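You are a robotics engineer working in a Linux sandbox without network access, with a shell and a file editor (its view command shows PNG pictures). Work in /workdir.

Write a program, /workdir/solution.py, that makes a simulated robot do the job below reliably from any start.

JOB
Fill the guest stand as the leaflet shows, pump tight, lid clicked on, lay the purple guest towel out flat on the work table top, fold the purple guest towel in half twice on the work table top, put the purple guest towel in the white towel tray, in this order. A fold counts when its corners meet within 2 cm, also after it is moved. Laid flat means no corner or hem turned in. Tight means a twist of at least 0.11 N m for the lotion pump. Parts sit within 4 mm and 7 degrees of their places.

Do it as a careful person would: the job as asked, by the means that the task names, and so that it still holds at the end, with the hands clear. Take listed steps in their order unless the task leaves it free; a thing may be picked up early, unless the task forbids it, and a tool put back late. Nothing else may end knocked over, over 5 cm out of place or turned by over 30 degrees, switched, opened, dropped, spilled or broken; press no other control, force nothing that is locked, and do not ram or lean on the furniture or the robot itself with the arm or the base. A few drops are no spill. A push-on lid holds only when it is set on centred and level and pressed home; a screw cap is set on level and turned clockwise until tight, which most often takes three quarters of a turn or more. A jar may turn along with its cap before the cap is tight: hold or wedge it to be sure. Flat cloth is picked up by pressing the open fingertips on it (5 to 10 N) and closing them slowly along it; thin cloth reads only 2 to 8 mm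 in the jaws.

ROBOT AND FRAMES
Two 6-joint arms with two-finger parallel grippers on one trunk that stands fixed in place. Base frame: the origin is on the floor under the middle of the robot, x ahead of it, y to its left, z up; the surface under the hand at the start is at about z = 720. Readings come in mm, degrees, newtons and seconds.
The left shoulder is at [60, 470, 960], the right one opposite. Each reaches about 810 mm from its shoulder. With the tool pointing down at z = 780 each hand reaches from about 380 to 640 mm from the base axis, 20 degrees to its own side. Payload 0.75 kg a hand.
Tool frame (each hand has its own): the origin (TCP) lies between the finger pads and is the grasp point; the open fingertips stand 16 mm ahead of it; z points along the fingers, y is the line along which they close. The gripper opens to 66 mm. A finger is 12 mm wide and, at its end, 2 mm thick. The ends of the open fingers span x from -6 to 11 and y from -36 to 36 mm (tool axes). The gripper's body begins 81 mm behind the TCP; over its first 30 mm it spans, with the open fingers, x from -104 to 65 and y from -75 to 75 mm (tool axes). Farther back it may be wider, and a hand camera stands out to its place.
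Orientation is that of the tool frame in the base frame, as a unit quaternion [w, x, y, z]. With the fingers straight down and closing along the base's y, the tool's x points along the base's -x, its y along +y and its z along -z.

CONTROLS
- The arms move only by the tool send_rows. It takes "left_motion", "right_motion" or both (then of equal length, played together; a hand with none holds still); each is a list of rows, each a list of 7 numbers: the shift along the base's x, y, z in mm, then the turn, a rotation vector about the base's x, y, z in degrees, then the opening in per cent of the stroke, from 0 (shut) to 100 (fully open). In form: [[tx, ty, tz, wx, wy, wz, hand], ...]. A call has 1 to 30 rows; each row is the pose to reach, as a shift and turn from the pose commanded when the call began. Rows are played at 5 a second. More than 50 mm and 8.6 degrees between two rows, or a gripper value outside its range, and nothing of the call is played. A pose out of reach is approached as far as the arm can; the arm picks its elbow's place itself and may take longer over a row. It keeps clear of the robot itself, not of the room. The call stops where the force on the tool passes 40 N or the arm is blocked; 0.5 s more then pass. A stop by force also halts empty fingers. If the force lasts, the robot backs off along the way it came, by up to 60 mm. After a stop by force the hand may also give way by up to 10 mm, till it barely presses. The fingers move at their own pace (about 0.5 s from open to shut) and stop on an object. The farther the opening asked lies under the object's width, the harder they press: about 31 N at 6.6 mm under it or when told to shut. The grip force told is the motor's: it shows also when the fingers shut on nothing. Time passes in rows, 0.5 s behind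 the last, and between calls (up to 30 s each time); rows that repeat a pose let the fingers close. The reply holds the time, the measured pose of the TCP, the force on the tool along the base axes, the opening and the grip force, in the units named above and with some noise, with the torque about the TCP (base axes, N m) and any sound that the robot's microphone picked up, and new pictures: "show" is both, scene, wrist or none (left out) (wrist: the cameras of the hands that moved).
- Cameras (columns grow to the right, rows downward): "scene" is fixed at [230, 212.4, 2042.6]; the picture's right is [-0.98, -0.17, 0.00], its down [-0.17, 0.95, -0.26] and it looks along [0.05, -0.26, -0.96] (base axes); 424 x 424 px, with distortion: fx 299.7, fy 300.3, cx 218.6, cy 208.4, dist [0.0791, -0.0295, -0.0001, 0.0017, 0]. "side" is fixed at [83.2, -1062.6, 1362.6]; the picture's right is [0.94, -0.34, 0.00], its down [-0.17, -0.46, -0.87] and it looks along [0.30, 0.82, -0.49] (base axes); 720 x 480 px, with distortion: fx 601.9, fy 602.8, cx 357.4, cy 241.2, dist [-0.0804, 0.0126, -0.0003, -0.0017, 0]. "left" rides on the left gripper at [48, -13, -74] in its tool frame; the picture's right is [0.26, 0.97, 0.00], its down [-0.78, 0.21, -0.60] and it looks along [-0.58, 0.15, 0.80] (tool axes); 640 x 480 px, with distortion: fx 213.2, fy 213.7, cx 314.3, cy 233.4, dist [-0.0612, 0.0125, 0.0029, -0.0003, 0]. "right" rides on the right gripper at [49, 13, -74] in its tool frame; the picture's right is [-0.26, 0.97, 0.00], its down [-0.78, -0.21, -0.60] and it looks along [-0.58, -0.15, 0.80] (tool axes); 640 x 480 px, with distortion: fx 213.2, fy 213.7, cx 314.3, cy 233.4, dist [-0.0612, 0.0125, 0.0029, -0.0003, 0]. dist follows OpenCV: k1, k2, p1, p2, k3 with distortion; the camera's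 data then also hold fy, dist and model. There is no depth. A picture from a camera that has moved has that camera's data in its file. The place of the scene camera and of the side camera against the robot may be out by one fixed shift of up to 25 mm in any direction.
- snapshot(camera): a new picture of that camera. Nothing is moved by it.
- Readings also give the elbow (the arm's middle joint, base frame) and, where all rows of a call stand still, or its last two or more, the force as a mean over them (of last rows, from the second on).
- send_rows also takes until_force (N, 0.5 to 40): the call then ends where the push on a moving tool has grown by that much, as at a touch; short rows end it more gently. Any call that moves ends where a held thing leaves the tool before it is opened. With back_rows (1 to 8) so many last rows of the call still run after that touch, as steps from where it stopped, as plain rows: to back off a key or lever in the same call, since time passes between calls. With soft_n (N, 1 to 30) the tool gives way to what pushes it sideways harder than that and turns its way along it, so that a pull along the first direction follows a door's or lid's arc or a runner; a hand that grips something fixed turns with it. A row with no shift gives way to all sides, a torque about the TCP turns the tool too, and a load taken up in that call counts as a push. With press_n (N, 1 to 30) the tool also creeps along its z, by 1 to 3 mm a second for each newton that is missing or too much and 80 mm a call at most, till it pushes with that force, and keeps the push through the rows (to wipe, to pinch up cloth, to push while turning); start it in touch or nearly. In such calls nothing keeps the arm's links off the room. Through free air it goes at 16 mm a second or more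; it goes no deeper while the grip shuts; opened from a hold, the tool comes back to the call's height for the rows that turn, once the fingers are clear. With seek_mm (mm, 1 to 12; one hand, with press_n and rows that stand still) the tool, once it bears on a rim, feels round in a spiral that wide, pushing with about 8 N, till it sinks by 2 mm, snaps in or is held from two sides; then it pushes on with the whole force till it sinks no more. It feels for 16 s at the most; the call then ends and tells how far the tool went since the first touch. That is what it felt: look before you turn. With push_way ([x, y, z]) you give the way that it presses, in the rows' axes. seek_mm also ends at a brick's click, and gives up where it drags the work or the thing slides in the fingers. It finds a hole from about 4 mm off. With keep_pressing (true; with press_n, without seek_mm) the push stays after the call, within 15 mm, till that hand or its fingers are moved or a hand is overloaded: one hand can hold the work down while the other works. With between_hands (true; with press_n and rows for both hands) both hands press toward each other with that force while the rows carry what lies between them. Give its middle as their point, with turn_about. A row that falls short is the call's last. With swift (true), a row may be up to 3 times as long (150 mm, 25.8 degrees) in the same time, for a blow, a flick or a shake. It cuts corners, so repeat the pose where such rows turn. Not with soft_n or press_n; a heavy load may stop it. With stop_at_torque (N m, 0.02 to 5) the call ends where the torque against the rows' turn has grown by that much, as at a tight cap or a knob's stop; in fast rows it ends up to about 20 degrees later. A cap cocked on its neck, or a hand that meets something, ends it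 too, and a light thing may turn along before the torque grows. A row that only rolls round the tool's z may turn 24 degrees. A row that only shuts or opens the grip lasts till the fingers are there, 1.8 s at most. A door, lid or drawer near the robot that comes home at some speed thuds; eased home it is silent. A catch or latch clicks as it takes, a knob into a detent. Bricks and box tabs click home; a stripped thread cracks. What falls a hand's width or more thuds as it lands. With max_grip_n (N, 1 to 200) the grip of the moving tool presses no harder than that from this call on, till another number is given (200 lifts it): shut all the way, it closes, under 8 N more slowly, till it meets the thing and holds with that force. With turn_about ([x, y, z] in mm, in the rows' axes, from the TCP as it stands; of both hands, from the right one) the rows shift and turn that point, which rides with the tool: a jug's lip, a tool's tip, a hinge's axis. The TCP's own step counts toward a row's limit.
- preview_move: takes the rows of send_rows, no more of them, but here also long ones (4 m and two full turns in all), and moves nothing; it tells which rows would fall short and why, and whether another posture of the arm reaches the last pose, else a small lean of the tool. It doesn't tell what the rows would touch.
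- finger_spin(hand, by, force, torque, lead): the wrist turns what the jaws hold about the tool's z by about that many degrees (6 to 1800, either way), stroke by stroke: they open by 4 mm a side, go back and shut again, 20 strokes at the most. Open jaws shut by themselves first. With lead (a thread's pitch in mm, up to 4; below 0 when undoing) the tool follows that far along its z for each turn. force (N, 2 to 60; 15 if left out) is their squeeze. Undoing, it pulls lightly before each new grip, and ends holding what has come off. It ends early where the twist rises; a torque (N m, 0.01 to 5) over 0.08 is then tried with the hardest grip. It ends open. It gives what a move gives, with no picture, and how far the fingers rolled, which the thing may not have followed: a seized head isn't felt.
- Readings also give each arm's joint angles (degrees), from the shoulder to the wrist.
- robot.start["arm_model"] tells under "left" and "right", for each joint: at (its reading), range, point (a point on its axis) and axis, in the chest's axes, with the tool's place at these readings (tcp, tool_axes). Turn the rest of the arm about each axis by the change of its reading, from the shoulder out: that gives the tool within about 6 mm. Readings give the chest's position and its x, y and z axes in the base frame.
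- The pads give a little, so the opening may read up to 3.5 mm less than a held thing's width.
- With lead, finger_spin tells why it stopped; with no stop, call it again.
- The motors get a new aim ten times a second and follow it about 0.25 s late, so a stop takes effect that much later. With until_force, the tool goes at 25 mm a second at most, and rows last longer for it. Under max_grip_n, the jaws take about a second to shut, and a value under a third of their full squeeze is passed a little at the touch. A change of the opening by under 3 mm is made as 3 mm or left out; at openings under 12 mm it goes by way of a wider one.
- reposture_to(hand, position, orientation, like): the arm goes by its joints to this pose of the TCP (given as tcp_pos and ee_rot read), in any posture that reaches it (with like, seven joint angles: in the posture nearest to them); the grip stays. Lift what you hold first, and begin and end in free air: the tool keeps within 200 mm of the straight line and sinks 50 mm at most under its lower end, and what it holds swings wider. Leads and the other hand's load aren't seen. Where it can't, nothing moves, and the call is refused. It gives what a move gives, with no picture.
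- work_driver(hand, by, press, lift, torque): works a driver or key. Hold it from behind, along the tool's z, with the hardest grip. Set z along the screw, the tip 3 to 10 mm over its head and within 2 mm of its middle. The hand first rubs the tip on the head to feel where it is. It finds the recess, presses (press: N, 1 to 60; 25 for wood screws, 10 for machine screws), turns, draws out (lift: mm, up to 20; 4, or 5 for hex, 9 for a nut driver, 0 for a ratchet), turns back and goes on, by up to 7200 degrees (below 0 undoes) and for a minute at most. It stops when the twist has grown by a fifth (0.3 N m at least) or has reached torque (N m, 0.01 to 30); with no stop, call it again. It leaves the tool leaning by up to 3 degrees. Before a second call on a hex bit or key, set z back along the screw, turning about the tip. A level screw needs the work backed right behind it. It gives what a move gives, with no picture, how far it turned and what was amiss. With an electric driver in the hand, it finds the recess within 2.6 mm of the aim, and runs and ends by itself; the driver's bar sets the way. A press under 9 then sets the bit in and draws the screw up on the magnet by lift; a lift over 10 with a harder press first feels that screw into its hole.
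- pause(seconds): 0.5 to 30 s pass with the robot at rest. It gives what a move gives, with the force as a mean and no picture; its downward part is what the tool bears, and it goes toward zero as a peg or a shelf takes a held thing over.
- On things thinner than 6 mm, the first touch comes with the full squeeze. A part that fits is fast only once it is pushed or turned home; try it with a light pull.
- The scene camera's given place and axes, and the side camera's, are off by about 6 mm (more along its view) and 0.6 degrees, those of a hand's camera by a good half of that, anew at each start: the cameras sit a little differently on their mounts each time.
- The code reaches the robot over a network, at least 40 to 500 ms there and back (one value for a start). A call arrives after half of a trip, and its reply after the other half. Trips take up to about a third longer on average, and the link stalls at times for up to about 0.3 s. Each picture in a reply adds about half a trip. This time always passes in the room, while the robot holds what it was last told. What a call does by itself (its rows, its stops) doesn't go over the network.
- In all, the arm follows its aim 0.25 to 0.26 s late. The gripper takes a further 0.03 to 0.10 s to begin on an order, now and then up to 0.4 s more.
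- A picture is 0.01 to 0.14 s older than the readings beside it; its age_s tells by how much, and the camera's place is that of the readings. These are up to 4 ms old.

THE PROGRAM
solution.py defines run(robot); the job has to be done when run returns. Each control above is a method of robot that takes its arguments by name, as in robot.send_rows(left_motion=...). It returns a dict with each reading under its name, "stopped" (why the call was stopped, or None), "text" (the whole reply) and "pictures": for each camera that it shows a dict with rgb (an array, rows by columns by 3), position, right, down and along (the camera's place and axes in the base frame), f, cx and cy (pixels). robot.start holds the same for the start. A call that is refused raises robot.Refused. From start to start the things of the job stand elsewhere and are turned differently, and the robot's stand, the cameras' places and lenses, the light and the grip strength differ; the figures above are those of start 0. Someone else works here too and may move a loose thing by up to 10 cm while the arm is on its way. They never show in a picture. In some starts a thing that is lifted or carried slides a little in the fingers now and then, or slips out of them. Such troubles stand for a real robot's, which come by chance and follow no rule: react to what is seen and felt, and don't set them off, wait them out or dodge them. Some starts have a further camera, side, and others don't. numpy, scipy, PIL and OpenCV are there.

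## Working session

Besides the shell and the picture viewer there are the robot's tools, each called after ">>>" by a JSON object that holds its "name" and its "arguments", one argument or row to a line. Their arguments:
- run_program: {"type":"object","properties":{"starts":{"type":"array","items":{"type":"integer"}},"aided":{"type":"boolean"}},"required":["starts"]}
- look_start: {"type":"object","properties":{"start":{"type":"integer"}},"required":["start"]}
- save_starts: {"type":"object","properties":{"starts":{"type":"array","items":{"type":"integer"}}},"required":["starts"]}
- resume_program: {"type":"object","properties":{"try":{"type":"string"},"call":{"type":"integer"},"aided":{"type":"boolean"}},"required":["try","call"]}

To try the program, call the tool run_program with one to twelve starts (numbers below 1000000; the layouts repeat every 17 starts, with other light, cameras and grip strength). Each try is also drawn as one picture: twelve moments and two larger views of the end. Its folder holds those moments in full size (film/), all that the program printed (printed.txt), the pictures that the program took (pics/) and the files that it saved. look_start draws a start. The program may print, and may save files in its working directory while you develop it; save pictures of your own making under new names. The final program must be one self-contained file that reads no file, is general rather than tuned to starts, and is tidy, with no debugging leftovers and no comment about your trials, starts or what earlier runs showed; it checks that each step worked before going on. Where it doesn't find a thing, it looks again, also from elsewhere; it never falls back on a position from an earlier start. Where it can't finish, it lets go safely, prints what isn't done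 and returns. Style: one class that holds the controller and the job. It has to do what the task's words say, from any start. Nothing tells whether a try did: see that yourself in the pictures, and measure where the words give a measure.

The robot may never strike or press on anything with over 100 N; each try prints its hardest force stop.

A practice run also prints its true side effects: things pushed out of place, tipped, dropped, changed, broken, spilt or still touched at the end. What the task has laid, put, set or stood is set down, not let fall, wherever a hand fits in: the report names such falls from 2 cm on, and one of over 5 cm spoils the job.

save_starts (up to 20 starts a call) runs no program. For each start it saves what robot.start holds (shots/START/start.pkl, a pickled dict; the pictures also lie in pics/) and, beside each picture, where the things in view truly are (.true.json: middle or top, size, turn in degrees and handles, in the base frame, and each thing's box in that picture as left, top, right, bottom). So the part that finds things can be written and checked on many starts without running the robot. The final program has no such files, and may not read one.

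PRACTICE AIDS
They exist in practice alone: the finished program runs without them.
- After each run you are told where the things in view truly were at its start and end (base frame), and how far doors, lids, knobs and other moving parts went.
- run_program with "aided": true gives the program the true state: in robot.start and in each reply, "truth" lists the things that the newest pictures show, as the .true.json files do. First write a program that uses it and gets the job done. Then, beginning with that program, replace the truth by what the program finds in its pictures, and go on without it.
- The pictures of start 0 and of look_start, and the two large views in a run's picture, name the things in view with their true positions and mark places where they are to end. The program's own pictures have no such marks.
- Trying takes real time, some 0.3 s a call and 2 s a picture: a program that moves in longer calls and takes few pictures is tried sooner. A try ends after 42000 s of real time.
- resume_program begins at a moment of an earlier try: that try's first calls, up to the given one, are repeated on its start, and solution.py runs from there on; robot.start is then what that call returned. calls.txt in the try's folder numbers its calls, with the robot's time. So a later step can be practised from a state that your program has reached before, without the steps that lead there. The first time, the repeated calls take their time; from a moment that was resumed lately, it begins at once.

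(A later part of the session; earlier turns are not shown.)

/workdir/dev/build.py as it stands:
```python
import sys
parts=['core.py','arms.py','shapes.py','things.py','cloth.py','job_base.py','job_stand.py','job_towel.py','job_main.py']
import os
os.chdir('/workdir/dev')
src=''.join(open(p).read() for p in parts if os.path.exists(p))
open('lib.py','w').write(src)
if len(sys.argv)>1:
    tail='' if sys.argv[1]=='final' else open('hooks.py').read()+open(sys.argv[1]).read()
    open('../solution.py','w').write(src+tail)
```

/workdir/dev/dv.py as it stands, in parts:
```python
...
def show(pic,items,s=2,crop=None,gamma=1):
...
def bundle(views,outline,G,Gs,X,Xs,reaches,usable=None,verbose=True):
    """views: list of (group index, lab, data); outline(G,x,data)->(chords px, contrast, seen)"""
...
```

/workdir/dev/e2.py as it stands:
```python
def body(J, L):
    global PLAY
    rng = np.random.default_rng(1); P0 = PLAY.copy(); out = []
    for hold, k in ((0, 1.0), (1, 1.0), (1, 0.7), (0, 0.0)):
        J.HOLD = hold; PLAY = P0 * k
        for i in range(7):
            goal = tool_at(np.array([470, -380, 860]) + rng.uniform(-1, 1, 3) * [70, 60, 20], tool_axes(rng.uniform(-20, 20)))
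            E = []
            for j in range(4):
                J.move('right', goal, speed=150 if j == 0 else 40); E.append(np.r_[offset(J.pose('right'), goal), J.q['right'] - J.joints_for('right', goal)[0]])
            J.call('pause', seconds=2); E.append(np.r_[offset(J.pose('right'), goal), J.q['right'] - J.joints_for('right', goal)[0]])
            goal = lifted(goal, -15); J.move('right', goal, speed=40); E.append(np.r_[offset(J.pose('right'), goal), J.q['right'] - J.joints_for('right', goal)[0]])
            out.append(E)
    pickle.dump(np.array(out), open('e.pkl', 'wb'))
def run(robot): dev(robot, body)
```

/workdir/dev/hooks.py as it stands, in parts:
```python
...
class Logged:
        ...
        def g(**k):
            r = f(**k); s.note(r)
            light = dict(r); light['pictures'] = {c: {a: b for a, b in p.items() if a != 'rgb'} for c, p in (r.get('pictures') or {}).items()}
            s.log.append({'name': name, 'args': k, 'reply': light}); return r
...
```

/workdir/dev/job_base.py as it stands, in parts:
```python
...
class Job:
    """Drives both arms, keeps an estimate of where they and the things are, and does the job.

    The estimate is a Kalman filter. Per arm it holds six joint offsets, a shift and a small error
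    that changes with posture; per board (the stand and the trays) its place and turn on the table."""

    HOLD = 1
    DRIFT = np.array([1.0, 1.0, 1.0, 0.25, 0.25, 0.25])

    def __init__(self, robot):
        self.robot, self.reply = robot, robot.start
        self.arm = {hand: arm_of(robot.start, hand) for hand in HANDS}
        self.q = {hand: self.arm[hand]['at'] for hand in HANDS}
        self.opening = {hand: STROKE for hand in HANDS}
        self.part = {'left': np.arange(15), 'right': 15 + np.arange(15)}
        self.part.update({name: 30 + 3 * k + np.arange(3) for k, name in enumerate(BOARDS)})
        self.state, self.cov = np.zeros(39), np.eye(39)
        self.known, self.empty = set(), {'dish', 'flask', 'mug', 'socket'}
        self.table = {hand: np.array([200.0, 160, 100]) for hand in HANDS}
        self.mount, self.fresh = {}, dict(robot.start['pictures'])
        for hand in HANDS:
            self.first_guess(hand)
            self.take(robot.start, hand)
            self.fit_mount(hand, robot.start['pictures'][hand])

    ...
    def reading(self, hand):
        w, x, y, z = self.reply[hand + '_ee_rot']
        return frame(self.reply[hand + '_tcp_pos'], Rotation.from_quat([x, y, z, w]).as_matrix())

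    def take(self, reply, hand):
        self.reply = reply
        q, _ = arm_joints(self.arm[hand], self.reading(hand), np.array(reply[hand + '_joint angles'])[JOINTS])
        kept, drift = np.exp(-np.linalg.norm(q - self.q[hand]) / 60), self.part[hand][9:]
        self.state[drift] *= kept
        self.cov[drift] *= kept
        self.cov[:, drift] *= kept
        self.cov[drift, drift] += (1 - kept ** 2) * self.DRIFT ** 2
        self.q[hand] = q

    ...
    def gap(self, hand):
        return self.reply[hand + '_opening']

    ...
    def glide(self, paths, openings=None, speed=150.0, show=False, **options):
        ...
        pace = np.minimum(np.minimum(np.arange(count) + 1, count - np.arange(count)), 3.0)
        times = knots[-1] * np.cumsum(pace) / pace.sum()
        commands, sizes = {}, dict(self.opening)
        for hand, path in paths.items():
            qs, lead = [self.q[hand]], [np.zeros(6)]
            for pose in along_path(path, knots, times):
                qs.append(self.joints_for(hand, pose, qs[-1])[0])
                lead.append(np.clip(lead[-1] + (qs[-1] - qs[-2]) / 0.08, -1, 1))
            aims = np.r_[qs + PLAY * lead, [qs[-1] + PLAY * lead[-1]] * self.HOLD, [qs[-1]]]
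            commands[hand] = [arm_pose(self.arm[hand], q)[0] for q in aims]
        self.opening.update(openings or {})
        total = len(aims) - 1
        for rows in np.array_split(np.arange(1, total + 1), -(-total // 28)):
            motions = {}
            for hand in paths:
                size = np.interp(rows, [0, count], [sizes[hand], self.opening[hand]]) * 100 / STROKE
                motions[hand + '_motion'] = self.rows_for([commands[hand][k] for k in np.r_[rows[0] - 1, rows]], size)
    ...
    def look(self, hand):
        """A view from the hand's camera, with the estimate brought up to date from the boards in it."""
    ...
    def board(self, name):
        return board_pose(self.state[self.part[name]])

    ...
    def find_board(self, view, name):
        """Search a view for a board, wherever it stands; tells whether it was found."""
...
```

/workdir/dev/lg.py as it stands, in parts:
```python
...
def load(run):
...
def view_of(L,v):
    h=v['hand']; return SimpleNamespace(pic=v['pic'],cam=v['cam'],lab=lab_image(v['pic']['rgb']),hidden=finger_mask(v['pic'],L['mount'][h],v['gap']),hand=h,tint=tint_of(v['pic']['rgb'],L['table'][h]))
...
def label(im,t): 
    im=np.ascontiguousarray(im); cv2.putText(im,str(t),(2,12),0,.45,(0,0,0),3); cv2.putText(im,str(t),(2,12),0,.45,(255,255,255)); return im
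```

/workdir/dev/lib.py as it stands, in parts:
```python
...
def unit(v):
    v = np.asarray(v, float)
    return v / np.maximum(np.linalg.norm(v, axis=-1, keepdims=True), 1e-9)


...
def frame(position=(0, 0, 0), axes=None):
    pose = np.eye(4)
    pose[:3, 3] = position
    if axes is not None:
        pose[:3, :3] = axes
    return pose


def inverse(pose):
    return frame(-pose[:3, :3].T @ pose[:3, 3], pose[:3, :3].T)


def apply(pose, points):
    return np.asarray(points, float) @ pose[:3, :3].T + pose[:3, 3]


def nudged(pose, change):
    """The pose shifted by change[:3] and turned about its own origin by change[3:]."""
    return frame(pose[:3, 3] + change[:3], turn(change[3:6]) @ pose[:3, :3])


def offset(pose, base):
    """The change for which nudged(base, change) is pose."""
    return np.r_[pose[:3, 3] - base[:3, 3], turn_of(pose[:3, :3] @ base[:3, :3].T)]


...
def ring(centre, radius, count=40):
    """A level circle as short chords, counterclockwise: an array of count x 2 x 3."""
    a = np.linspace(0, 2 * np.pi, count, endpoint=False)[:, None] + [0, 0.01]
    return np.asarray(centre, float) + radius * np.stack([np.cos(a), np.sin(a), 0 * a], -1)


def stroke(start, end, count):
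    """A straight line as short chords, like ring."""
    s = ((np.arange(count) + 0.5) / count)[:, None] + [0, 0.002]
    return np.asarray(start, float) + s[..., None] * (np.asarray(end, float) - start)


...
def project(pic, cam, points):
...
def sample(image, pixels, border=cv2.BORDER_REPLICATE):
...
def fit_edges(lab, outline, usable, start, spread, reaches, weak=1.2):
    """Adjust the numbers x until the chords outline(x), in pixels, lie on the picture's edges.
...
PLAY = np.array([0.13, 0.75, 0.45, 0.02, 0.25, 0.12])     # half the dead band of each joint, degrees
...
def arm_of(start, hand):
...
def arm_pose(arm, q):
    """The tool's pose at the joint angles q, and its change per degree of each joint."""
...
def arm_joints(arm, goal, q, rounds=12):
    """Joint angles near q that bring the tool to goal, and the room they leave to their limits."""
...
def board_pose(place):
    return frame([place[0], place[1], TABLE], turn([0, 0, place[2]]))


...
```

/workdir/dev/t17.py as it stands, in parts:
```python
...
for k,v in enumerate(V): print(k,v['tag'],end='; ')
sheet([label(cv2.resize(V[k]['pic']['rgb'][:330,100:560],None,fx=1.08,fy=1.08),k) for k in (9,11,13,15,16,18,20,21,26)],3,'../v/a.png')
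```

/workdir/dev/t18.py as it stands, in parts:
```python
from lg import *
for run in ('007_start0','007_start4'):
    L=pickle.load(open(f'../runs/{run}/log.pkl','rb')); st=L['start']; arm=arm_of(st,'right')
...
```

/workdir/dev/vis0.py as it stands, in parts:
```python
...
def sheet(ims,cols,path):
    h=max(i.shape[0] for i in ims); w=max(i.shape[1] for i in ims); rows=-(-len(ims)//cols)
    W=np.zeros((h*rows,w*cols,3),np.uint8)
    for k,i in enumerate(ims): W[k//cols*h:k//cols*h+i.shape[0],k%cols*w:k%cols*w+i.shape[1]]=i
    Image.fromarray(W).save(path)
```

```bash
cd /workdir/dev; sed -i 's/aims = np.r_\[qs + PLAY \* lead, \[qs\[-1\] + PLAY \* lead\[-1\]\] \* self.HOLD, \[qs\[-1\]\]\]/aims = [q + PLAY * k for q, k in zip(qs + qs[-1:] * (self.HOLD + 1), lead + lead[-1:] * self.HOLD + [0])]/' job_base.py
cat > mock.py <<'E'
"""kinematic stand-in for smoke tests: python3 mock.py [start]"""
import sys,os,pickle,json,glob,numpy as np
sys.path.insert(0,'/workdir'); import solution as S
from scipy.spatial.transform import Rotation
class Mock:
    class Refused(Exception): pass
    def __init__(s,k):
        s.start=pickle.load(open(f'/workdir/shots/{k}/start.pkl','rb')); s.r=dict(s.start); T={}
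        for f in glob.glob(f'/workdir/shots/{k}/**/*.true.json',recursive=True):
            j=json.load(open(f))
            for t in (j if isinstance(j,list) else j['things']): T[t['name']]=t
        s.start['truth']=list(T.values()); s.arm={h:S.arm_of(s.start,h) for h in S.HANDS}; s.q={h:s.arm[h]['at'] for h in S.HANDS}; s.n=0
    def reply(s):
        s.n+=1; r=dict(s.r); r['stopped']=None; r['text']=''; r['pictures']=s.start['pictures']; r['truth']=s.start['truth']
        for h in S.HANDS:
            T=S.arm_pose(s.arm[h],s.q[h])[0]; x,y,z,w=Rotation.from_matrix(T[:3,:3]).as_quat(); r[h+'_tcp_pos']=list(T[:3,3]); r[h+'_ee_rot']=[w,x,y,z]; r[h+'_joint angles']=list(np.insert(s.q[h],2,0)); r[h+'_mean force']=[0,0,0]
        return r
    def send_rows(s,**k):
        for h in S.HANDS:
            m=k.get(h+'_motion')
            if m is None: continue
            assert 1<=len(m)<=30 and all(0<=a[6]<=100 for a in m); json.dumps(m); T0=S.arm_pose(s.arm[h],s.q[h])[0]; last=T0
            for a in m:
                T=S.nudged(T0,np.array(a[:6])); d=S.offset(T,last); assert np.linalg.norm(d[:3])<=50 and np.linalg.norm(d[3:])<=(24 if 'stop_at_torque' in k else 8.6),d; last=T
                s.q[h],room=S.arm_joints(s.arm[h],T,s.q[h])
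            if room<0: print('mock: out of reach',h,T[:3,3].round(),round(room,1))
            s.r[h+'_opening']=m[-1][6]*.66
        return s.reply()
    def snapshot(s,camera): return {'pictures':{camera:s.start['pictures'][camera]}}
    def __getattr__(s,n): return lambda **k:s.reply()
os.makedirs('/tmp/mock',exist_ok=True); os.chdir('/tmp/mock'); open('log.txt','w')
m=Mock(int(sys.argv[1]) if len(sys.argv)>1 else 0); S.run(m); print('calls',m.n); t=open('log.txt').read(); print(t[t.index('Traceback'):] if 'Traceback' in t else '')
E
python3 build.py e2.py; python3 mock.py
```

```text
calls 168
```

>>> {"name": "run_program", "arguments": {
  "starts": [0,5],
  "aided": true
}}

```text
start 0: the program ran to its end; ended at 272 s after 168 calls; force stops 0; side effects: none; picture: runs/009_start0/film.png
truly, at the start (base frame, mm): guest stand middle [510.0, -390.0, 745.0], turned -90.0 degrees; round soap dish middle [369.0, -325.0, 739.0], turned -94.0 degrees; round rose soap middle [304.0, -321.0, 736.0], turned -94.0 degrees; tooth mug middle [365.0, -398.0, 763.0], turned -94.0 degrees; guest toothbrush middle [263.0, -408.0, 736.0], turned -4.0 degrees; lotion flask middle [301.0, -378.0, 763.0], turned -94.0 degrees; cotton wool pot middle [302.0, -439.0, 745.0], turned -94.0 degrees; lotion pump middle [351.0, -479.0, 759.0], turned -94.0 degrees; wooden pot lid middle [478.0, -442.0, 756.0], turned -90.0 degrees; purple guest towel middle [426.0, -70.0, 739.0], its own corners [[344.0, 19.0, 724.0], [419.0, -93.0, 723.0], [344.0, -180.0, 723.0], [556.0, -42.0, 723.0]], 30% lying open; work table top top [600.0, -38.0, 720.0], turned -90.0 degrees; guest towel tray top [456.0, 278.0, 725.0], turned -85.0 degrees; toiletries tray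 middle [317.0, -397.0, 745.0], turned -94.0 degrees; white towel tray middle [456.0, 278.0, 735.0], turned -85.0 degrees
truly, at the end (base frame, mm): guest stand middle [510.0, -390.0, 745.0], turned -90.0 degrees; round soap dish middle [369.0, -325.0, 739.0], turned -94.0 degrees; round rose soap middle [304.0, -321.0, 736.0], turned -94.0 degrees; tooth mug middle [365.0, -398.0, 763.0], turned -94.0 degrees; guest toothbrush middle [263.0, -408.0, 736.0], turned -4.0 degrees; lotion flask middle [301.0, -378.0, 763.0], turned -94.0 degrees; cotton wool pot middle [302.0, -439.0, 745.0], turned -94.0 degrees; lotion pump middle [351.0, -479.0, 759.0], turned -94.0 degrees; wooden pot lid middle [478.0, -442.0, 756.0], turned -90.0 degrees; purple guest towel middle [426.0, -70.0, 739.0], its own corners [[344.0, 19.0, 724.0], [419.0, -93.0, 723.0], [344.0, -180.0, 723.0], [556.0, -42.0, 723.0]], 30% lying open; work table top top [600.0, -38.0, 720.0], turned -90.0 degrees; guest towel tray top [456.0, 278.0, 725.0], turned -85.0 degrees; toiletries tray middle [317.0, -397.0, 745.0], turned -94.0 degrees; guest stand leaflet middle [872.0, -249.0, 853.0], turned -94.0 degrees; white towel tray middle [456.0, 278.0, 735.0], turned -85.0 degrees; wet flannel middle [747.0, -780.0, 775.0], its own corners [[873.0, -762.0, 763.0], [786.0, -758.0, 763.0], [600.0, -811.0, 763.0], [793.0, -874.0, 763.0]], 49% lying open

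start 5: the program ran to its end; ended at 303 s after 168 calls; force stops 0; side effects: none; picture: runs/009_start5/film.png
truly, at the start (base frame, mm): guest stand middle [460.0, -390.0, 745.0], turned -90.0 degrees; round soap dish middle [325.0, -315.0, 739.0], turned -90.0 degrees; round rose soap middle [260.0, -315.0, 736.0], turned -90.0 degrees; tooth mug middle [326.0, -388.0, 763.0], turned -90.0 degrees; guest toothbrush middle [225.0, -406.0, 736.0], turned 0.0 degrees; lotion flask middle [261.0, -372.0, 763.0], turned -90.0 degrees; cotton wool pot middle [266.0, -433.0, 745.0], turned -90.0 degrees; lotion pump middle [318.0, -470.0, 759.0], turned -90.0 degrees; wooden pot lid middle [428.0, -442.0, 756.0], turned -90.0 degrees; purple guest towel middle [376.0, -70.0, 739.0], its own corners [[294.0, 19.0, 724.0], [369.0, -93.0, 723.0], [294.0, -180.0, 723.0], [506.0, -42.0, 723.0]], 30% lying open; work table top top [550.0, -38.0, 720.0], turned -90.0 degrees; guest towel tray top [403.0, 285.0, 725.0], turned -123.0 degrees; toiletries tray middle [278.0, -390.0, 745.0], turned -90.0 degrees; white towel tray middle [403.0, 285.0, 735.0], turned -123.0 degrees
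truly, at the end (base frame, mm): guest stand middle [460.0, -390.0, 745.0], turned -90.0 degrees; round soap dish middle [325.0, -315.0, 739.0], turned -90.0 degrees; round rose soap middle [260.0, -315.0, 736.0], turned -90.0 degrees; tooth mug middle [326.0, -388.0, 763.0], turned -90.0 degrees; guest toothbrush middle [225.0, -406.0, 736.0], turned 0.0 degrees; lotion flask middle [261.0, -372.0, 763.0], turned -90.0 degrees; cotton wool pot middle [266.0, -433.0, 745.0], turned -90.0 degrees; lotion pump middle [318.0, -470.0, 759.0], turned -90.0 degrees; wooden pot lid middle [428.0, -442.0, 756.0], turned -90.0 degrees; purple guest towel middle [376.0, -70.0, 739.0], its own corners [[294.0, 19.0, 724.0], [369.0, -93.0, 723.0], [294.0, -180.0, 723.0], [506.0, -42.0, 723.0]], 30% lying open; work table top top [550.0, -38.0, 720.0], turned -90.0 degrees; guest towel tray top [403.0, 285.0, 725.0], turned -123.0 degrees; toiletries tray middle [278.0, -390.0, 745.0], turned -90.0 degrees; guest stand leaflet middle [822.0, -254.0, 853.0], turned -90.0 degrees; white towel tray middle [403.0, 285.0, 735.0], turned -123.0 degrees; wet flannel middle [697.0, -780.0, 775.0], its own corners [[823.0, -762.0, 763.0], [736.0, -758.0, 763.0], [550.0, -811.0, 763.0], [743.0, -874.0, 763.0]], 49% lying open
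```

```bash
cd /workdir/dev; python3 - <<'E'
import pickle,numpy as np
np.set_printoptions(precision=2,suppress=True,linewidth=200)
E=np.array([pickle.load(open(f'../runs/009_start{s}/e.pkl','rb')).reshape(4,7,6,12) for s in (0,5)])
for v,n in enumerate(['h0k1','h1k1','h1k.7','none']):
    print(n)
    for j,m in enumerate(['arrive','c1','c2','c3','pause','down15']): print('  ',m.ljust(7),np.sqrt((E[:,v,:,j]**2).mean((0,1))))
E
```

```text
h0k1
   arrive  [2.18 1.22 1.84 0.49 0.3  0.21 0.26 0.2  0.54 0.56 0.32 0.41]
   c1      [1.31 0.68 1.11 0.16 0.2  0.17 0.1  0.22 0.36 0.18 0.28 0.22]
   c2      [0.66 0.49 1.28 0.1  0.14 0.15 0.09 0.16 0.16 0.11 0.26 0.16]
   c3      [0.79 0.57 1.01 0.12 0.21 0.16 0.1  0.12 0.18 0.14 0.22 0.23]
   pause   [0.81 0.57 1.02 0.12 0.21 0.16 0.1  0.12 0.17 0.15 0.19 0.23]
   down15  [0.93 0.72 1.95 0.16 0.18 0.22 0.11 0.29 0.21 0.19 0.21 0.17]
h1k1
   arrive  [1.46 0.93 2.34 0.52 0.41 0.15 0.3  0.33 0.34 0.66 0.31 0.67]
   c1      [1.17 0.72 0.95 0.27 0.24 0.17 0.15 0.18 0.2  0.26 0.25 0.31]
   c2      [1.24 0.66 0.99 0.16 0.28 0.21 0.12 0.2  0.23 0.15 0.23 0.2 ]
   c3      [1.06 0.75 0.79 0.11 0.3  0.16 0.1  0.2  0.22 0.14 0.26 0.15]
   pause   [1.06 0.75 0.79 0.1  0.3  0.15 0.1  0.19 0.21 0.14 0.25 0.13]
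   down15  [1.33 0.84 0.94 0.18 0.18 0.17 0.1  0.21 0.28 0.2  0.14 0.3 ]
h1k.7
   arrive  [0.88 0.98 2.87 0.41 0.36 0.17 0.2  0.38 0.25 0.45 0.22 0.36]
   c1      [1.17 0.71 0.94 0.16 0.28 0.18 0.08 0.21 0.26 0.18 0.31 0.22]
   c2      [1.09 0.66 1.03 0.16 0.3  0.14 0.09 0.19 0.2  0.13 0.27 0.17]
   c3      [1.06 0.54 1.21 0.15 0.31 0.12 0.09 0.18 0.22 0.15 0.27 0.17]
   pause   [1.06 0.53 1.21 0.15 0.31 0.12 0.09 0.18 0.22 0.14 0.28 0.18]
   down15  [0.88 0.52 4.01 0.24 0.45 0.14 0.07 0.53 0.18 0.18 0.22 0.19]
none
   arrive  [2.6  1.3  5.35 0.24 0.66 0.31 0.17 0.71 0.59 0.19 0.4  0.3 ]
   c1      [1.16 0.9  1.27 0.17 0.33 0.14 0.1  0.19 0.27 0.18 0.34 0.17]
   c2      [1.27 0.66 0.88 0.15 0.28 0.16 0.1  0.22 0.29 0.16 0.24 0.21]
   c3      [1.33 0.67 1.28 0.2  0.2  0.23 0.09 0.23 0.26 0.23 0.19 0.27]
   pause   [1.35 0.66 1.28 0.2  0.2  0.23 0.08 0.23 0.26 0.23 0.19 0.27]
   down15  [3.18 0.81 7.02 0.29 0.96 0.16 0.06 0.78 0.45 0.17 0.25 0.23]
```

```bash
cd /workdir/dev; python3 - <<'E'
from lg import *
np.set_printoptions(precision=2,suppress=True,linewidth=200)
E=np.array([pickle.load(open(f'../runs/009_start{s}/e.pkl','rb')).reshape(4,7,6,12) for s in (0,5)])
for v,n in enumerate(['h0k1','h1k1','h1k.7','none']):
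    a=E[:,v,:,1:3].reshape(-1,12); b=E[:,v,:,2:4].reshape(-1,12); print(n,(a*b).sum(0)/(a*a).sum(0))
st,log=pickle.load(open('../runs/005_start3/log.pkl','rb'))
for k in range(1,len(log)):
    d=np.array(log[k][0][:3]); p=np.array(log[k][1]['right_tcp_pos'])-log[k-1][1]['right_tcp_pos']
    if np.abs(d).max()<2.01 and (k<50 or k>66): print(d,p,np.delete(np.array(log[k][1]['right_joint angles'])-log[k-1][1]['right_joint angles'],2))
E
```

```text
h0k1 [ 0.07  0.33  0.17  0.15 -0.3   0.23  0.36  0.43  0.01  0.17 -0.46 -0.02]
h1k1 [-0.58 -0.5  -0.47 -0.09 -0.88 -0.54 -0.22 -0.5  -0.66 -0.05 -0.69 -0.36]
h1k.7 [-0.35  0.16  0.14 -0.05 -0.52 -0.15  0.34  0.34  0.03  0.1  -0.52 -0.09]
none [ 0.58  0.3   0.67  0.07  0.19  0.28  0.57  0.98  0.67 -0.   -0.01  0.41]
[0. 0. 0.] [0. 0. 0.] [0. 0. 0. 0. 0. 0.]
[0. 0. 0.] [0.1 0.  0. ] [0.  0.  0.  0.  0.1 0. ]
[0. 0. 0.] [0. 0. 0.] [0. 0. 0. 0. 0. 0.]
[0. 0. 0.] [0. 0. 0.] [0. 0. 0. 0. 0. 0.]
[0. 0. 0.] [0. 0. 0.] [0. 0. 0. 0. 0. 0.]
[0. 0. 0.] [0. 0. 0.] [0. 0. 0. 0. 0. 0.]
[2. 0. 0.] [1.  0.2 0.2] [ 0.   0.3 -0.4  0.   0.2  0. ]
[2. 0. 0.] [2.9 0.3 0. ] [ 0.   0.5 -1.   0.   0.4 -0.1]
[2. 0. 0.] [ 1.3  0.1 -0.2] [ 0.   0.2 -0.3  0.   0.2  0. ]
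[2. 0. 0.] [ 2.1  0.  -0.1] [ 0.   0.4 -0.7  0.   0.2 -0.1]
[2. 0. 0.] [ 2.5  0.4 -0.1] [-0.1  0.5 -0.8  0.   0.3  0. ]
[2. 0. 0.] [ 1.8 -0.2  1. ] [ 0.   0.3 -0.8  0.   0.5  0. ]
[2. 0. 0.] [ 2.2  0.5 -0.1] [ 0.   0.5 -0.7  0.   0.3  0. ]
[2. 0. 0.] [ 1.2  0.2 -0.4] [ 0.   0.2 -0.5  0.   0.2  0. ]
[-2.  0.  0.] [ 0.1 -0.5 -0.1] [-0.1  0.   0.1  0.   0.  -0.1]
[-2.  0.  0.] [-1.5 -0.6 -1.3] [0.  0.  0.3 0.  0.  0. ]
[-2.  0.  0.] [-2.2 -0.2 -2.9] [ 0.   0.   0.6  0.  -0.3  0. ]
[-2.  0.  0.] [-2.6 -0.4 -3.2] [ 0.   0.   0.6  0.  -0.3  0. ]
[-2.  0.  0.] [-2.  -0.5 -2.6] [ 0.  -0.1  0.7  0.  -0.3  0. ]
[ 0. -2.  0.] [-0.5 -2.3 -1. ] [-0.2  0.   0.2  0.  -0.1 -0.3]
[ 0. -2.  0.] [ 0.2 -1.2  0. ] [-0.2  0.   0.   0.   0.  -0.2]
[0. 0. 2.] [ 0.2 -0.2  0.7] [ 0.  -0.1  0.   0.   0.1  0. ]
[0. 0. 2.] [-0.2 -0.9  1.1] [-0.1 -0.1  0.   0.   0.1 -0.1]
[0. 0. 2.] [-0.7 -0.3  2.4] [ 0.  -0.3  0.   0.   0.4  0. ]
[0. 0. 2.] [-0.9 -0.3  0.7] [ 0.  -0.1  0.   0.   0.3  0. ]
[0. 0. 2.] [-0.6  0.3  1.6] [ 0.  -0.1 -0.1  0.   0.3  0. ]
[0. 0. 2.] [-0.3 -0.2  1.5] [ 0.  -0.2 -0.1  0.   0.3  0. ]
[0. 0. 2.] [ 0.  -0.2  2.1] [ 0.  -0.1 -0.1  0.   0.2  0. ]
[0. 0. 2.] [0.9 0.4 2.8] [ 0.  -0.1 -0.4  0.   0.4  0. ]
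[ 0.  0. -2.] [0. 0. 0.] [0. 0. 0. 0. 0. 0.]
[ 0.  0. -2.] [0.3 0.  0. ] [ 0.  -0.1  0.   0.  -0.1  0. ]
[ 0.  0. -2.] [0.9 0.  0.1] [ 0.   0.   0.   0.  -0.3  0. ]
[ 0.  0. -2.] [1.2 0.3 0.1] [ 0.   0.   0.   0.  -0.3  0. ]
[ 0.  0. -2.] [ 1.   0.2 -0.3] [ 0.   0.   0.1  0.  -0.3  0. ]
[ 0.  0. -2.] [ 0.2  0.  -0.9] [ 0.   0.   0.1  0.  -0.4  0. ]
[ 0.  0. -2.] [ 0.5  0.1 -0.3] [ 0.   0.   0.1  0.  -0.2  0. ]
[ 0.  0. -2.] [-0.5  0.1 -1.4] [ 0.   0.   0.3  0.  -0.3  0. ]
```

```bash
cd /workdir/dev; python3 - <<'E'
s=open('job_base.py').read()
s=s.replace("aims = [q + PLAY * k for q, k in zip(qs + qs[-1:] * (self.HOLD + 1), lead + lead[-1:] * self.HOLD + [0])]","aims = [q + PLAY * k for q, k in zip(qs + qs[-1:], lead + [0])]").replace("    HOLD = 1\n","")
open('job_base.py','w').write(s)
E
python3 build.py; cat > t19.py <<'E'
from lg import *
ims=[]
for run in ('007_start0','007_start4'):
  L=load(run); V=L['views']; T=V[-1]['truth']
  B=board_pose(L['state'][33:36]); t=T['toiletries tray']; Bt=board_pose([*t['centre'][:2],t['yaw']+90])
  for n,ks in (('lotion pump',(20,21,22)),('lotion flask',(26,)),('round soap dish',(26,))):
    for k in ks:
        v=V[k]; c=apply(B@inverse(Bt),T[n]['centre']); cam=v['cam']
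        r=unit(np.cross(c-cam[:3,3],[0,0,1])); g=np.arange(-36,36,.24); zz=np.arange(806,716,-.24)
        P=c*[1,1,0]+g[None,:,None]*r+zz[:,None,None]*np.array([0,0,1.])
        im=cv2.remap(v['pic']['rgb'],project(v['pic'],cam,P).astype(np.float32),None,cv2.INTER_CUBIC); im=(255*(im/255.)**.7).astype(np.uint8)
        for z in range(725,806,10): y=int((806-z)/.24); cv2.line(im,(0,y),(10,y),(255,255,255)); cv2.putText(im,str(z-725),(12,y+4),0,.35,(255,255,255))
        for x in range(-30,31,10): cv2.line(im,(int((x+36)/.24),365),(int((x+36)/.24),375),(255,255,255))
        ims.append(label(im,'      %d el%d'%(k,np.degrees(np.arcsin(unit(cam[:3,3]-c)[2])))))
sheet(ims,5,'../v/a.png')
E
python3 t19.py && echo ok
```

```text
ok
```

View /workdir/v/a.png

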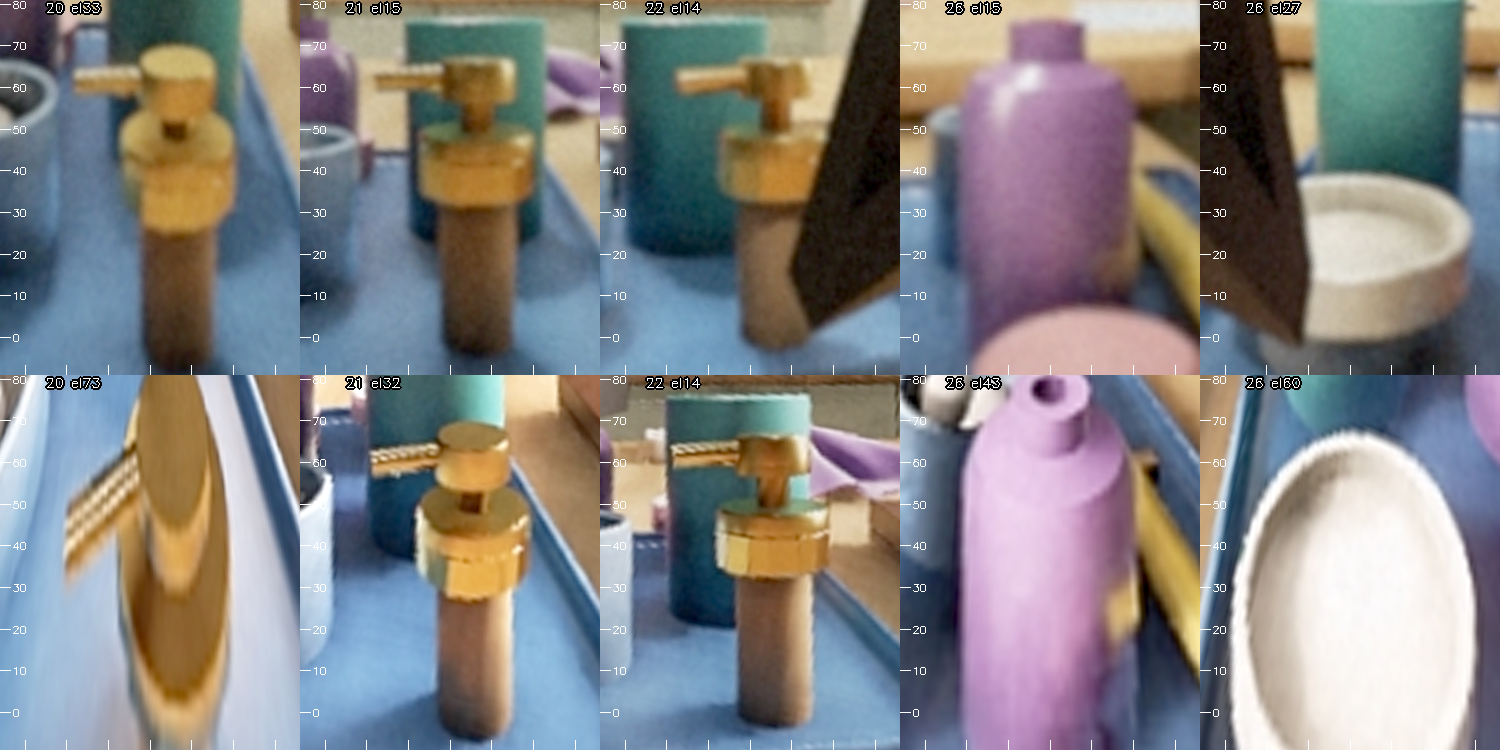

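```bash
cd /workdir/dev; cat >> lg.py <<'E'
NAMES={'mug':'tooth mug','flask':'lotion flask','pot':'cotton wool pot','dish':'round soap dish','soap':'round rose soap','pump':'lotion pump','lid':'wooden pot lid','brush':'guest toothbrush','towel':'purple guest towel','stand':'guest stand','blue tray':'toiletries tray','white tray':'white towel tray'}
def shot(s):
    r=SimpleNamespace(start=pickle.load(open(f'/workdir/shots/{s}/start.pkl','rb'))); T={}
    r.snapshot=lambda camera:r.start
    for f in glob.glob(f'/workdir/shots/{s}/**/*.true.json',recursive=True):
        j=json.load(open(f))
        for t in (j if isinstance(j,list) else j['things']): T[t['name']]=t
    return Job(r),T
def to_est(J,T,board='blue tray'):
    t=T[NAMES[board]]; return J.board(board)@inverse(board_pose([*t['centre'][:2],t['yaw']+90]))
E
cat > t20.py <<'E'
from lg import *
S={}
pts={'mug':[(24,75),(15,75)],'flask':[(13,64),(7,76)],'pot':[(22,40),(6,34)],'dish':[(14,20),(27,28)],'soap':[(10,22)],'pump':[(4,65),(11,47)],'lid':[(17,12)],'brush':[(1,12)],'towel':[(25,25)]}
for s in range(17):
    J,T=shot(s); v=J.look('right'); ok=J.find_board(v,'blue tray'); st=J.find_board(v,'stand'); A=to_est(J,T)
    def add(n,P):
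        px=project(v.pic,v.cam,P); m=sample(1-v.hidden,px,cv2.BORDER_CONSTANT)>0
        if m.sum()>8: S.setdefault(n,[]).append(np.median(sample(v.tint,px)[m],0))
    for n,l in pts.items():
        if NAMES[n] not in T: continue
        t=T[NAMES[n]]; c=apply(A,[*t['centre'][:2],t.get('foot_top_z',[720])[0]])
        for r,z in l: add((n,r),ring(c+[0,0,z],r,24)[:,0])
    add('tray',apply(J.board('blue tray'),stroke(np.array([-75,-100,5.]),np.array([-75,100,5.]),24)[:,0]))
    if st: add('stand',apply(J.board('stand'),stroke(np.array([0,-100,24.]),np.array([0,100,24.]),24)[:,0]))
    v=J.look('left')
    if J.find_board(v,'white tray'): add('white',apply(J.board('white tray'),ring((0,0,5),60,24)[:,0]))
for n,a in S.items(): a=np.array(a); print(str(n).ljust(14),len(a),np.median(a,0),a.min(0),a.max(0))
E
python3 t20.py
```

```text
('mug', 24)    17 [-0.62  0.36 -0.1 ] [-0.78  0.26 -0.26] [-0.49  0.41  0.08]
('mug', 15)    17 [-1.2   0.28 -1.8 ] [-1.39  0.17 -2.11] [-0.92  0.37 -1.67]
('flask', 13)  17 [0.13 0.74 0.01] [-0.01  0.58 -0.1 ] [0.17 0.81 0.35]
('flask', 7)   17 [0.08 0.7  0.15] [-0.03  0.55 -0.  ] [0.12 0.76 0.36]
('pot', 22)    17 [-0.35  0.51  0.04] [-0.4   0.42 -0.07] [-0.28  0.55  0.25]
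('pot', 6)     17 [-0.15  0.33  0.16] [-0.22  0.23  0.08] [-0.1   0.39  0.3 ]
('dish', 14)   17 [-0.19  0.34  0.44] [-0.23  0.25  0.27] [-0.13  0.4   0.57]
('dish', 27)   17 [-0.19  0.36  0.37] [-0.23  0.27  0.19] [-0.14  0.41  0.54]
('soap', 10)   17 [-0.04  0.4   0.38] [-0.16  0.31  0.25] [0.01 0.45 0.52]
('pump', 4)    17 [ 0.01 -0.24 -0.11] [-0.11 -0.39 -0.63] [0.1  0.13 0.36]
('pump', 11)   17 [-0.06 -0.04 -0.39] [-0.1  -0.19 -0.73] [ 0.07  0.17 -0.11]
('lid', 17)    17 [-0.06  0.07  0.19] [-0.15 -0.1   0.05] [-0.01  0.26  0.45]
('brush', 1)   15 [-0.09 -0.29  0.05] [-0.15 -0.47 -0.11] [-0.03 -0.13  0.31]
('towel', 25)  17 [ 0.07  0.7  -0.17] [ 0.    0.62 -0.65] [ 0.11  0.82 -0.04]
tray           14 [-0.54  0.7  -0.46] [-0.61  0.61 -0.91] [-0.5   0.77 -0.27]
stand          13 [ 0.13  0.16 -0.66] [-0.05  0.03 -1.01] [ 0.26  0.39 -0.25]
white          10 [-0.17  0.36  0.39] [-0.25  0.25  0.36] [-0.15  0.41  0.56]
```

```bash
cd /workdir/dev; cat > things.py <<'E'


# ---------------------------------------------------------------- the round things

DARKER, LIGHTER = (-1, 0, 0), (1, 0, 0)

# solids: (radius, foot, top); rings: (radius, height, side that shows, change of Lab outward);
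# skin: change of Lab across the silhouette; spots: (radius, height) where the tint is found.
THINGS = {
    'mug': SimpleNamespace(
        solids=[(25.5, 0, 75)], skin=(0, 0.9, -0.4), tint=(-0.75, 0.34), spots=[(24, 75), (18, 75)],
        rings=[(25.5, 75, 'all', (-0.6, 0.8, 0)), (22.8, 75, 'all', LIGHTER), (25.5, 0, 'near', (0, 0.9, -0.4))]),
    'flask': SimpleNamespace(
        solids=[(21, 0, 57), (9, 64, 76)], skin=(0, -1, 0), tint=(0.1, 0.72), spots=[(17, 60), (12, 64), (7, 76)],
        rings=[(4.5, 76, 'all', LIGHTER), (21, 57, 'far', (0, -1, 0)), (21, 0, 'near', (0, -1, 0))]),
    'pot': SimpleNamespace(
        solids=[(23, 0, 40)], skin=DARKER, tint=(-0.28, 0.44), spots=[(22, 40), (7, 34)],
        rings=[(23, 40, 'all', DARKER), (20.6, 40, 'all', LIGHTER), (23, 0, 'near', DARKER)]),
    'dish': SimpleNamespace(
        solids=[(29, 14, 28), (21.7, 0, 14)], skin=DARKER, tint=(-0.19, 0.35), spots=[(27, 28), (18, 22), (8, 22)],
        rings=[(29, 28, 'far', DARKER), (25.5, 28, 'all', LIGHTER), (29, 14, 'near', DARKER)]),
    'soap': SimpleNamespace(
        solids=[(21.5, 2, 20)], skin=(-0.5, -0.85, 0), tint=(-0.03, 0.4), spots=[(17, 22), (8, 22)],
        rings=[(21.5, 20, 'far', (-0.5, -0.85, 0)), (21.5, 2, 'near', (-0.5, -0.85, 0))]),
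    'lid': SimpleNamespace(
        solids=[(26, 0, 12), (7, 12, 24)], skin=(-0.7, 0, -0.7), tint=(-0.06, 0.05), spots=[(22, 12), (14, 12)],
        rings=[(26, 12, 'far', (-0.7, 0, -0.7)), (26, 0, 'near', (-0.7, 0, -0.7)), (7, 24, 'near', DARKER)]),
    'pump': SimpleNamespace(
        solids=[(13.3, 33, 47.5), (8.5, 55, 65)], skin=(0, 0, -1), tint=(0.0, -0.15), spots=[(5, 65), (11, 47.5)],
        rings=[(13.3, 47.5, 'far', (0, 0, -1)), (13.3, 33, 'near', (0, 0, -1)), (8.5, 65, 'all', (0, 0, 0))]),
}
PUMP_FOOT = 2.0      # the tip of the pump's tube stands this far over the tray's floor
NOZZLE = (25.0, 60.0)


def blocked(points, eye, cylinders):
    """Which points are hidden from eye by upright cylinders (x, y, radius, foot, top)."""
    way, hidden = eye - points, np.zeros(len(points), bool)
    rise = np.where(np.abs(way[:, 2]) < 1e-6, 1e-6, way[:, 2])
    for x, y, radius, foot, top in cylinders:
        low, high = np.sort([(foot + 0.5 - points[:, 2]) / rise, (top - 0.5 - points[:, 2]) / rise], axis=0).clip(0, 1)
        out = points[:, :2] - [x, y]
        nearest = np.clip(-(out * way[:, :2]).sum(1) / (way[:, :2] ** 2).sum(1).clip(1e-6), low, high)
        hidden |= (high > low) & (np.linalg.norm(out + nearest[:, None] * way[:, :2], axis=1) < radius - 0.5)
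    return hidden


def round_outline(thing, eye):
    """Chords of a round thing's edges that show from eye, in its own frame, and their contrasts."""
    parts = []
    for radius, height, side, contrast in thing.rings:
        chords = ring((0, 0, height), radius, int(12 + 1.5 * radius))
        near = ((eye - chords[:, 0])[:, :2] * chords[:, 0, :2]).sum(1) > 0
        parts.append((chords[{'all': near | ~near, 'near': near, 'far': ~near}[side]], contrast))
    distance, bearing = np.hypot(*eye[:2]), np.arctan2(eye[1], eye[0])
    for radius, foot, top in thing.solids:
        if distance > radius + 3:
            for sign, ends in ((-1, (top, foot)), (1, (foot, top))):
                a = bearing + sign * np.arccos(radius / distance)
                line = [np.array([radius * np.cos(a), radius * np.sin(a), z]) for z in ends]
                parts.append((stroke(*line, int(2 + (top - foot) * distance / np.linalg.norm(eye) / 3)), thing.skin))
    chords = np.concatenate([c for c, _ in parts])
    contrast = np.concatenate([np.tile(k, (len(c), 1)) for c, k in parts]).astype(float)
    shown = ~blocked(chords[:, 0], eye, [(0, 0, *solid) for solid in thing.solids])
    return chords[shown], contrast[shown]


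def tint_likeness(view, tint, width=(0.16, 0.2)):
    return np.exp(-0.5 * (((view.tint[..., :2] - np.float32(tint)) / np.float32(width)) ** 2).sum(2))


def round_guesses(thing, view, feet, count=3):
    """Of the places feet, those where the picture looks most like the thing: (score, place) each."""
    clear = (1 - view.hidden).astype(np.float32)

    def mean_at(image, places, points):
        pixels = project(view.pic, view.cam, places[:, None] + points)
        weight = sample(clear, pixels, cv2.BORDER_CONSTANT)
        return sample(image, pixels), weight / np.maximum(weight.sum(1, keepdims=True), 0.6 * len(points))

    spots = np.concatenate([ring((0, 0, z), r, 8)[:, 0] for r, z in thing.spots])
    colour = np.prod(mean_at(tint_likeness(view, thing.tint), feet, spots), axis=0).sum(1)
    feet, colour = feet[colour > 0.25], colour[colour > 0.25]
    if not len(feet):
        return []
    radius, height, _, contrast = max(thing.rings, key=lambda r: r[:2])
    image = view.lab @ np.float32(contrast)
    inner, weight = mean_at(image, feet, ring((0, 0, height), radius - 1.7, 20)[:, 0])
    outer, _ = mean_at(image, feet, ring((0, 0, height), radius + 2.3, 20)[:, 0])
    score, found = colour * (np.tanh((outer - inner) / 10) * weight).sum(1), []
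    while len(found) < count and score.max() > 0.08:
        found.append((score.max(), feet[score.argmax()]))
        score = np.where(np.linalg.norm(feet - found[-1][1], axis=1) < 8, 0, score)
    return found


def fit_round(thing, view, pose, spread, others=(), reaches=(9, 6, 4, 2.5)):
    """Fit a round thing near pose; spread is the covariance of its shift and turn, or their deviations.

    Gives the pose, its covariance, and the share of its visible outline that lies on edges."""
    eye = view.cam[:3, 3]
    chords, contrast = round_outline(thing, apply(inverse(pose), eye))
    free = ~blocked(apply(pose, chords[:, 0]), eye, others)
    x, cov, seen, miss = fit_edges(view.lab, lambda x: project(view.pic, view.cam, apply(nudged(pose, x), chords)),
                                   lambda x, c: (free & (sample(view.hidden, c[:, 0]) == 0), contrast),
                                   np.zeros(6), spread, reaches)
    return nudged(pose, x), cov, (miss < 1.0).sum() / max(seen.sum(), 0.5 * len(chords))
E
python3 build.py; cat > t21.py <<'E'
from lg import *
import copy,sys
Ls=[load(r) for r in ('007_start0','007_start4')]
def foot(L,v,n):
    T=v['truth']; b='stand' if n=='lid' else 'blue tray'; t=T[NAMES[b]]; i=30 if n=='lid' else 33
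    A=board_pose(L['state'][i:i+3])@inverse(board_pose([*t['centre'][:2],t['yaw']+90])); t=T[NAMES[n]]
    return apply(A,[*t['centre'][:2],t['foot_top_z'][0]])
VV=[(L,v,view_of(L,v)) for L in Ls for v in L['views'] if v['tag'] in('items','stand')]
ims=[]
for n,th in THINGS.items():
    data=[]; shares=[]
    for L,v,w in VV:
        f=foot(L,v,n)
        if np.linalg.norm(f-w.cam[:3,3])>230: continue
        oth=[(*foot(L,v,m)[:2],r,foot(L,v,m)[2]+a,foot(L,v,m)[2]+b) for m in THINGS if m!=n for r,a,b in THINGS[m].solids]
        g=np.stack(np.meshgrid(np.arange(-140,140,3.),np.arange(-140,140,3.),0),-1).reshape(-1,3)+f
        G=round_guesses(th,w,g); P,c,sh=fit_round(th,w,frame(f),[3,3,.3,.1,.1,.1],oth)
        shares.append('%.2f/%s'%(sh,'%.2f@%d'%(G[0][0],np.linalg.norm(G[0][1]-P[:3,3])) if G else '-'))
        if sh>.45: data.append((w,P,oth))
    print(n,*shares)
    # ring residual refinement
    for k,(r,z,side,con) in enumerate(th.rings):
        def ol(G,x,d):
            w,P,oth=d; e=w.cam[:3,3]-P[:3,3]; ch=ring((0,0,G[1]),G[0],40); near=((e-ch[:,0])[:,:2]*ch[:,0,:2]).sum(1)>0
            c0=ring((0,0,z),r,40)[:,0]; px=project(w.pic,w.cam,apply(P,ch))
            return px,np.tile(con,(40,1)).astype(float),{'all':near|~near,'near':near,'far':~near}[side]&(sample(w.hidden,px[:,0])==0)&~blocked(c0,e,[(0,0,*s) for s in th.solids])&~blocked(apply(P,c0),w.cam[:3,3],oth)
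        G,X,sd=bundle([(0,d[0].lab,d) for d in data],ol,np.array([r,z],float),[2,3],np.zeros((1,1)),[1],[4,3,2,2],verbose=False); print('    ring',r,z,side,G,sd)
    for w,P,oth in sorted(data,key=lambda d:np.linalg.norm(d[0].cam[:3,3]-d[1][:3,3]))[:2]:
        ch,con=round_outline(th,w.cam[:3,3]-P[:3,3]); px=project(w.pic,w.cam,apply(P,ch[:,0])); c=(px.min(0)+px.max(0))/2; h=max(np.ptp(px,axis=0))/2+8
        ims.append(cv2.resize(show(w.pic,[(px,(255,0,0))],s=3,crop=(*(c-h),*(c+h))),(280,280),interpolation=cv2.INTER_AREA))
sheet(ims,5,'../v/a.png')
E
python3 t21.py
```

```text
mug 0.64/0.21@2 0.49/- 0.47/0.10@2 0.85/0.21@1 0.78/0.23@1 0.38/0.14@2 0.00/- 0.00/- 0.29/- 0.11/- 0.00/- 0.67/0.27@2 0.55/0.08@28 0.52/0.09@31 0.71/0.17@45 0.67/0.12@45 0.39/0.10@37 0.00/- 0.00/- 0.23/- 0.16/- 0.00/-
    ring 25.5 75 all [26.04 74.88] [0.05 0.1 ]
    ring 22.8 75 all [22.61 74.97] [0.04 0.08]
    ring 25.5 0 near [25.47  0.33] [0.38 2.08]
flask 0.54/0.39@2 0.55/0.71@2 0.51/0.80@2 0.53/0.40@1 0.46/0.54@1 0.20/0.29@16 0.55/0.67@1 0.00/- 0.00/- 0.00/- 0.51/0.32@1 0.66/0.45@1 0.48/0.28@1 0.70/0.36@1 0.40/0.31@1 0.25/0.08@24 0.78/0.33@1 0.00/- 0.00/- 0.00/-
    ring 4.5 76 all [ 4.59 75.98] [0.02 0.08]
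    ring 21 57 far [20.9  57.36] [0.08 0.33]
    ring 21 0 near [20.64 -0.68] [0.33 1.38]
pot 0.41/0.27@16 0.63/0.45@121 0.62/0.46@121 0.69/0.54@1 0.68/0.53@112 0.38/0.34@1 0.59/0.64@1 0.60/0.47@0 0.35/0.29@12 0.39/0.34@36 0.00/- 0.00/0.08@173 0.00/- 0.59/0.41@1 0.63/0.51@1 0.66/0.52@1 0.80/0.45@0 0.79/0.52@0 0.59/0.44@1 0.89/0.47@1 0.81/0.47@1 0.65/0.45@37 0.66/0.44@1 0.00/- 0.00/0.19@88
    ring 23 40 all [23.08 39.9 ] [0.03 0.08]
    ring 20.6 40 all [19.84 39.79] [0.03 0.08]
    ring 23 0 near [22.95  0.54] [0.1  0.53]
dish 0.86/0.73@1 0.82/0.85@1 0.81/0.83@1 0.91/0.69@1 0.71/0.53@0 0.58/0.81@1 0.00/0.30@118 0.00/- 0.14/0.11@49 0.00/0.09@51 0.00/0.19@123 0.99/0.71@1 0.94/0.63@1 0.95/0.54@1 0.87/0.44@123 0.59/0.63@2 0.00/- 0.00/- 0.00/- 0.00/- 0.00/-
    ring 29 28 far [29.06 27.83] [0.08 0.15]
    ring 25.5 28 all [25.47 27.83] [0.05 0.13]
    ring 29 14 near [28.62 14.24] [0.11 0.33]
soap 1.00/0.95@1 0.86/0.89@1 0.85/0.89@1 0.74/0.91@1 0.60/0.69@1 0.30/0.35@64 0.86/0.55@1 0.00/- 0.00/- 0.85/0.73@1 0.69/0.48@55 0.58/0.52@58 0.86/0.76@1 0.53/0.59@1 0.00/0.35@58 0.80/0.48@1 0.00/- 0.00/-
    ring 21.5 20 far [21.52 19.83] [0.07 0.17]
    ring 21.5 2 near [21.39  2.05] [0.09 0.26]
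lid 0.72/0.88@1 0.81/0.94@0 0.79/0.95@0 0.78/0.60@1 0.72/0.71@3 0.70/0.66@3 0.71/0.83@2 0.71/0.88@1 0.66/0.51@0 0.85/0.78@1 0.83/0.64@1 0.76/0.83@1 0.72/0.76@1 0.71/0.75@1 0.82/0.63@1
    ring 26 12 far [26.09 11.83] [0.06 0.11]
    ring 26 0 near [26.02  0.11] [0.08 0.18]
    ring 7 24 near [ 6.37 23.68] [0.07 0.13]
pump 0.60/0.47@54 0.60/0.41@123 0.48/0.37@16 0.31/0.30@53 0.49/0.32@90 0.85/0.38@2 0.69/0.26@17 0.25/0.32@21 0.00/0.24@148 0.00/0.21@135 0.00/0.28@157 0.00/0.33@139 0.73/0.34@13 0.65/0.34@121 0.74/0.33@130 0.31/0.45@5 0.68/0.35@121 0.70/0.41@143 0.32/0.29@90 0.54/0.36@9 0.00/0.38@137 0.00/0.32@163 0.00/0.40@131 0.00/0.31@115
    ring 13.3 47.5 far [13.25 47.47] [0.11 0.18]
    ring 13.3 33 near [12.39 32.86] [0.14 0.21]
    ring 8.5 65 all [ 8.43 64.98] [0.04 0.06]
```

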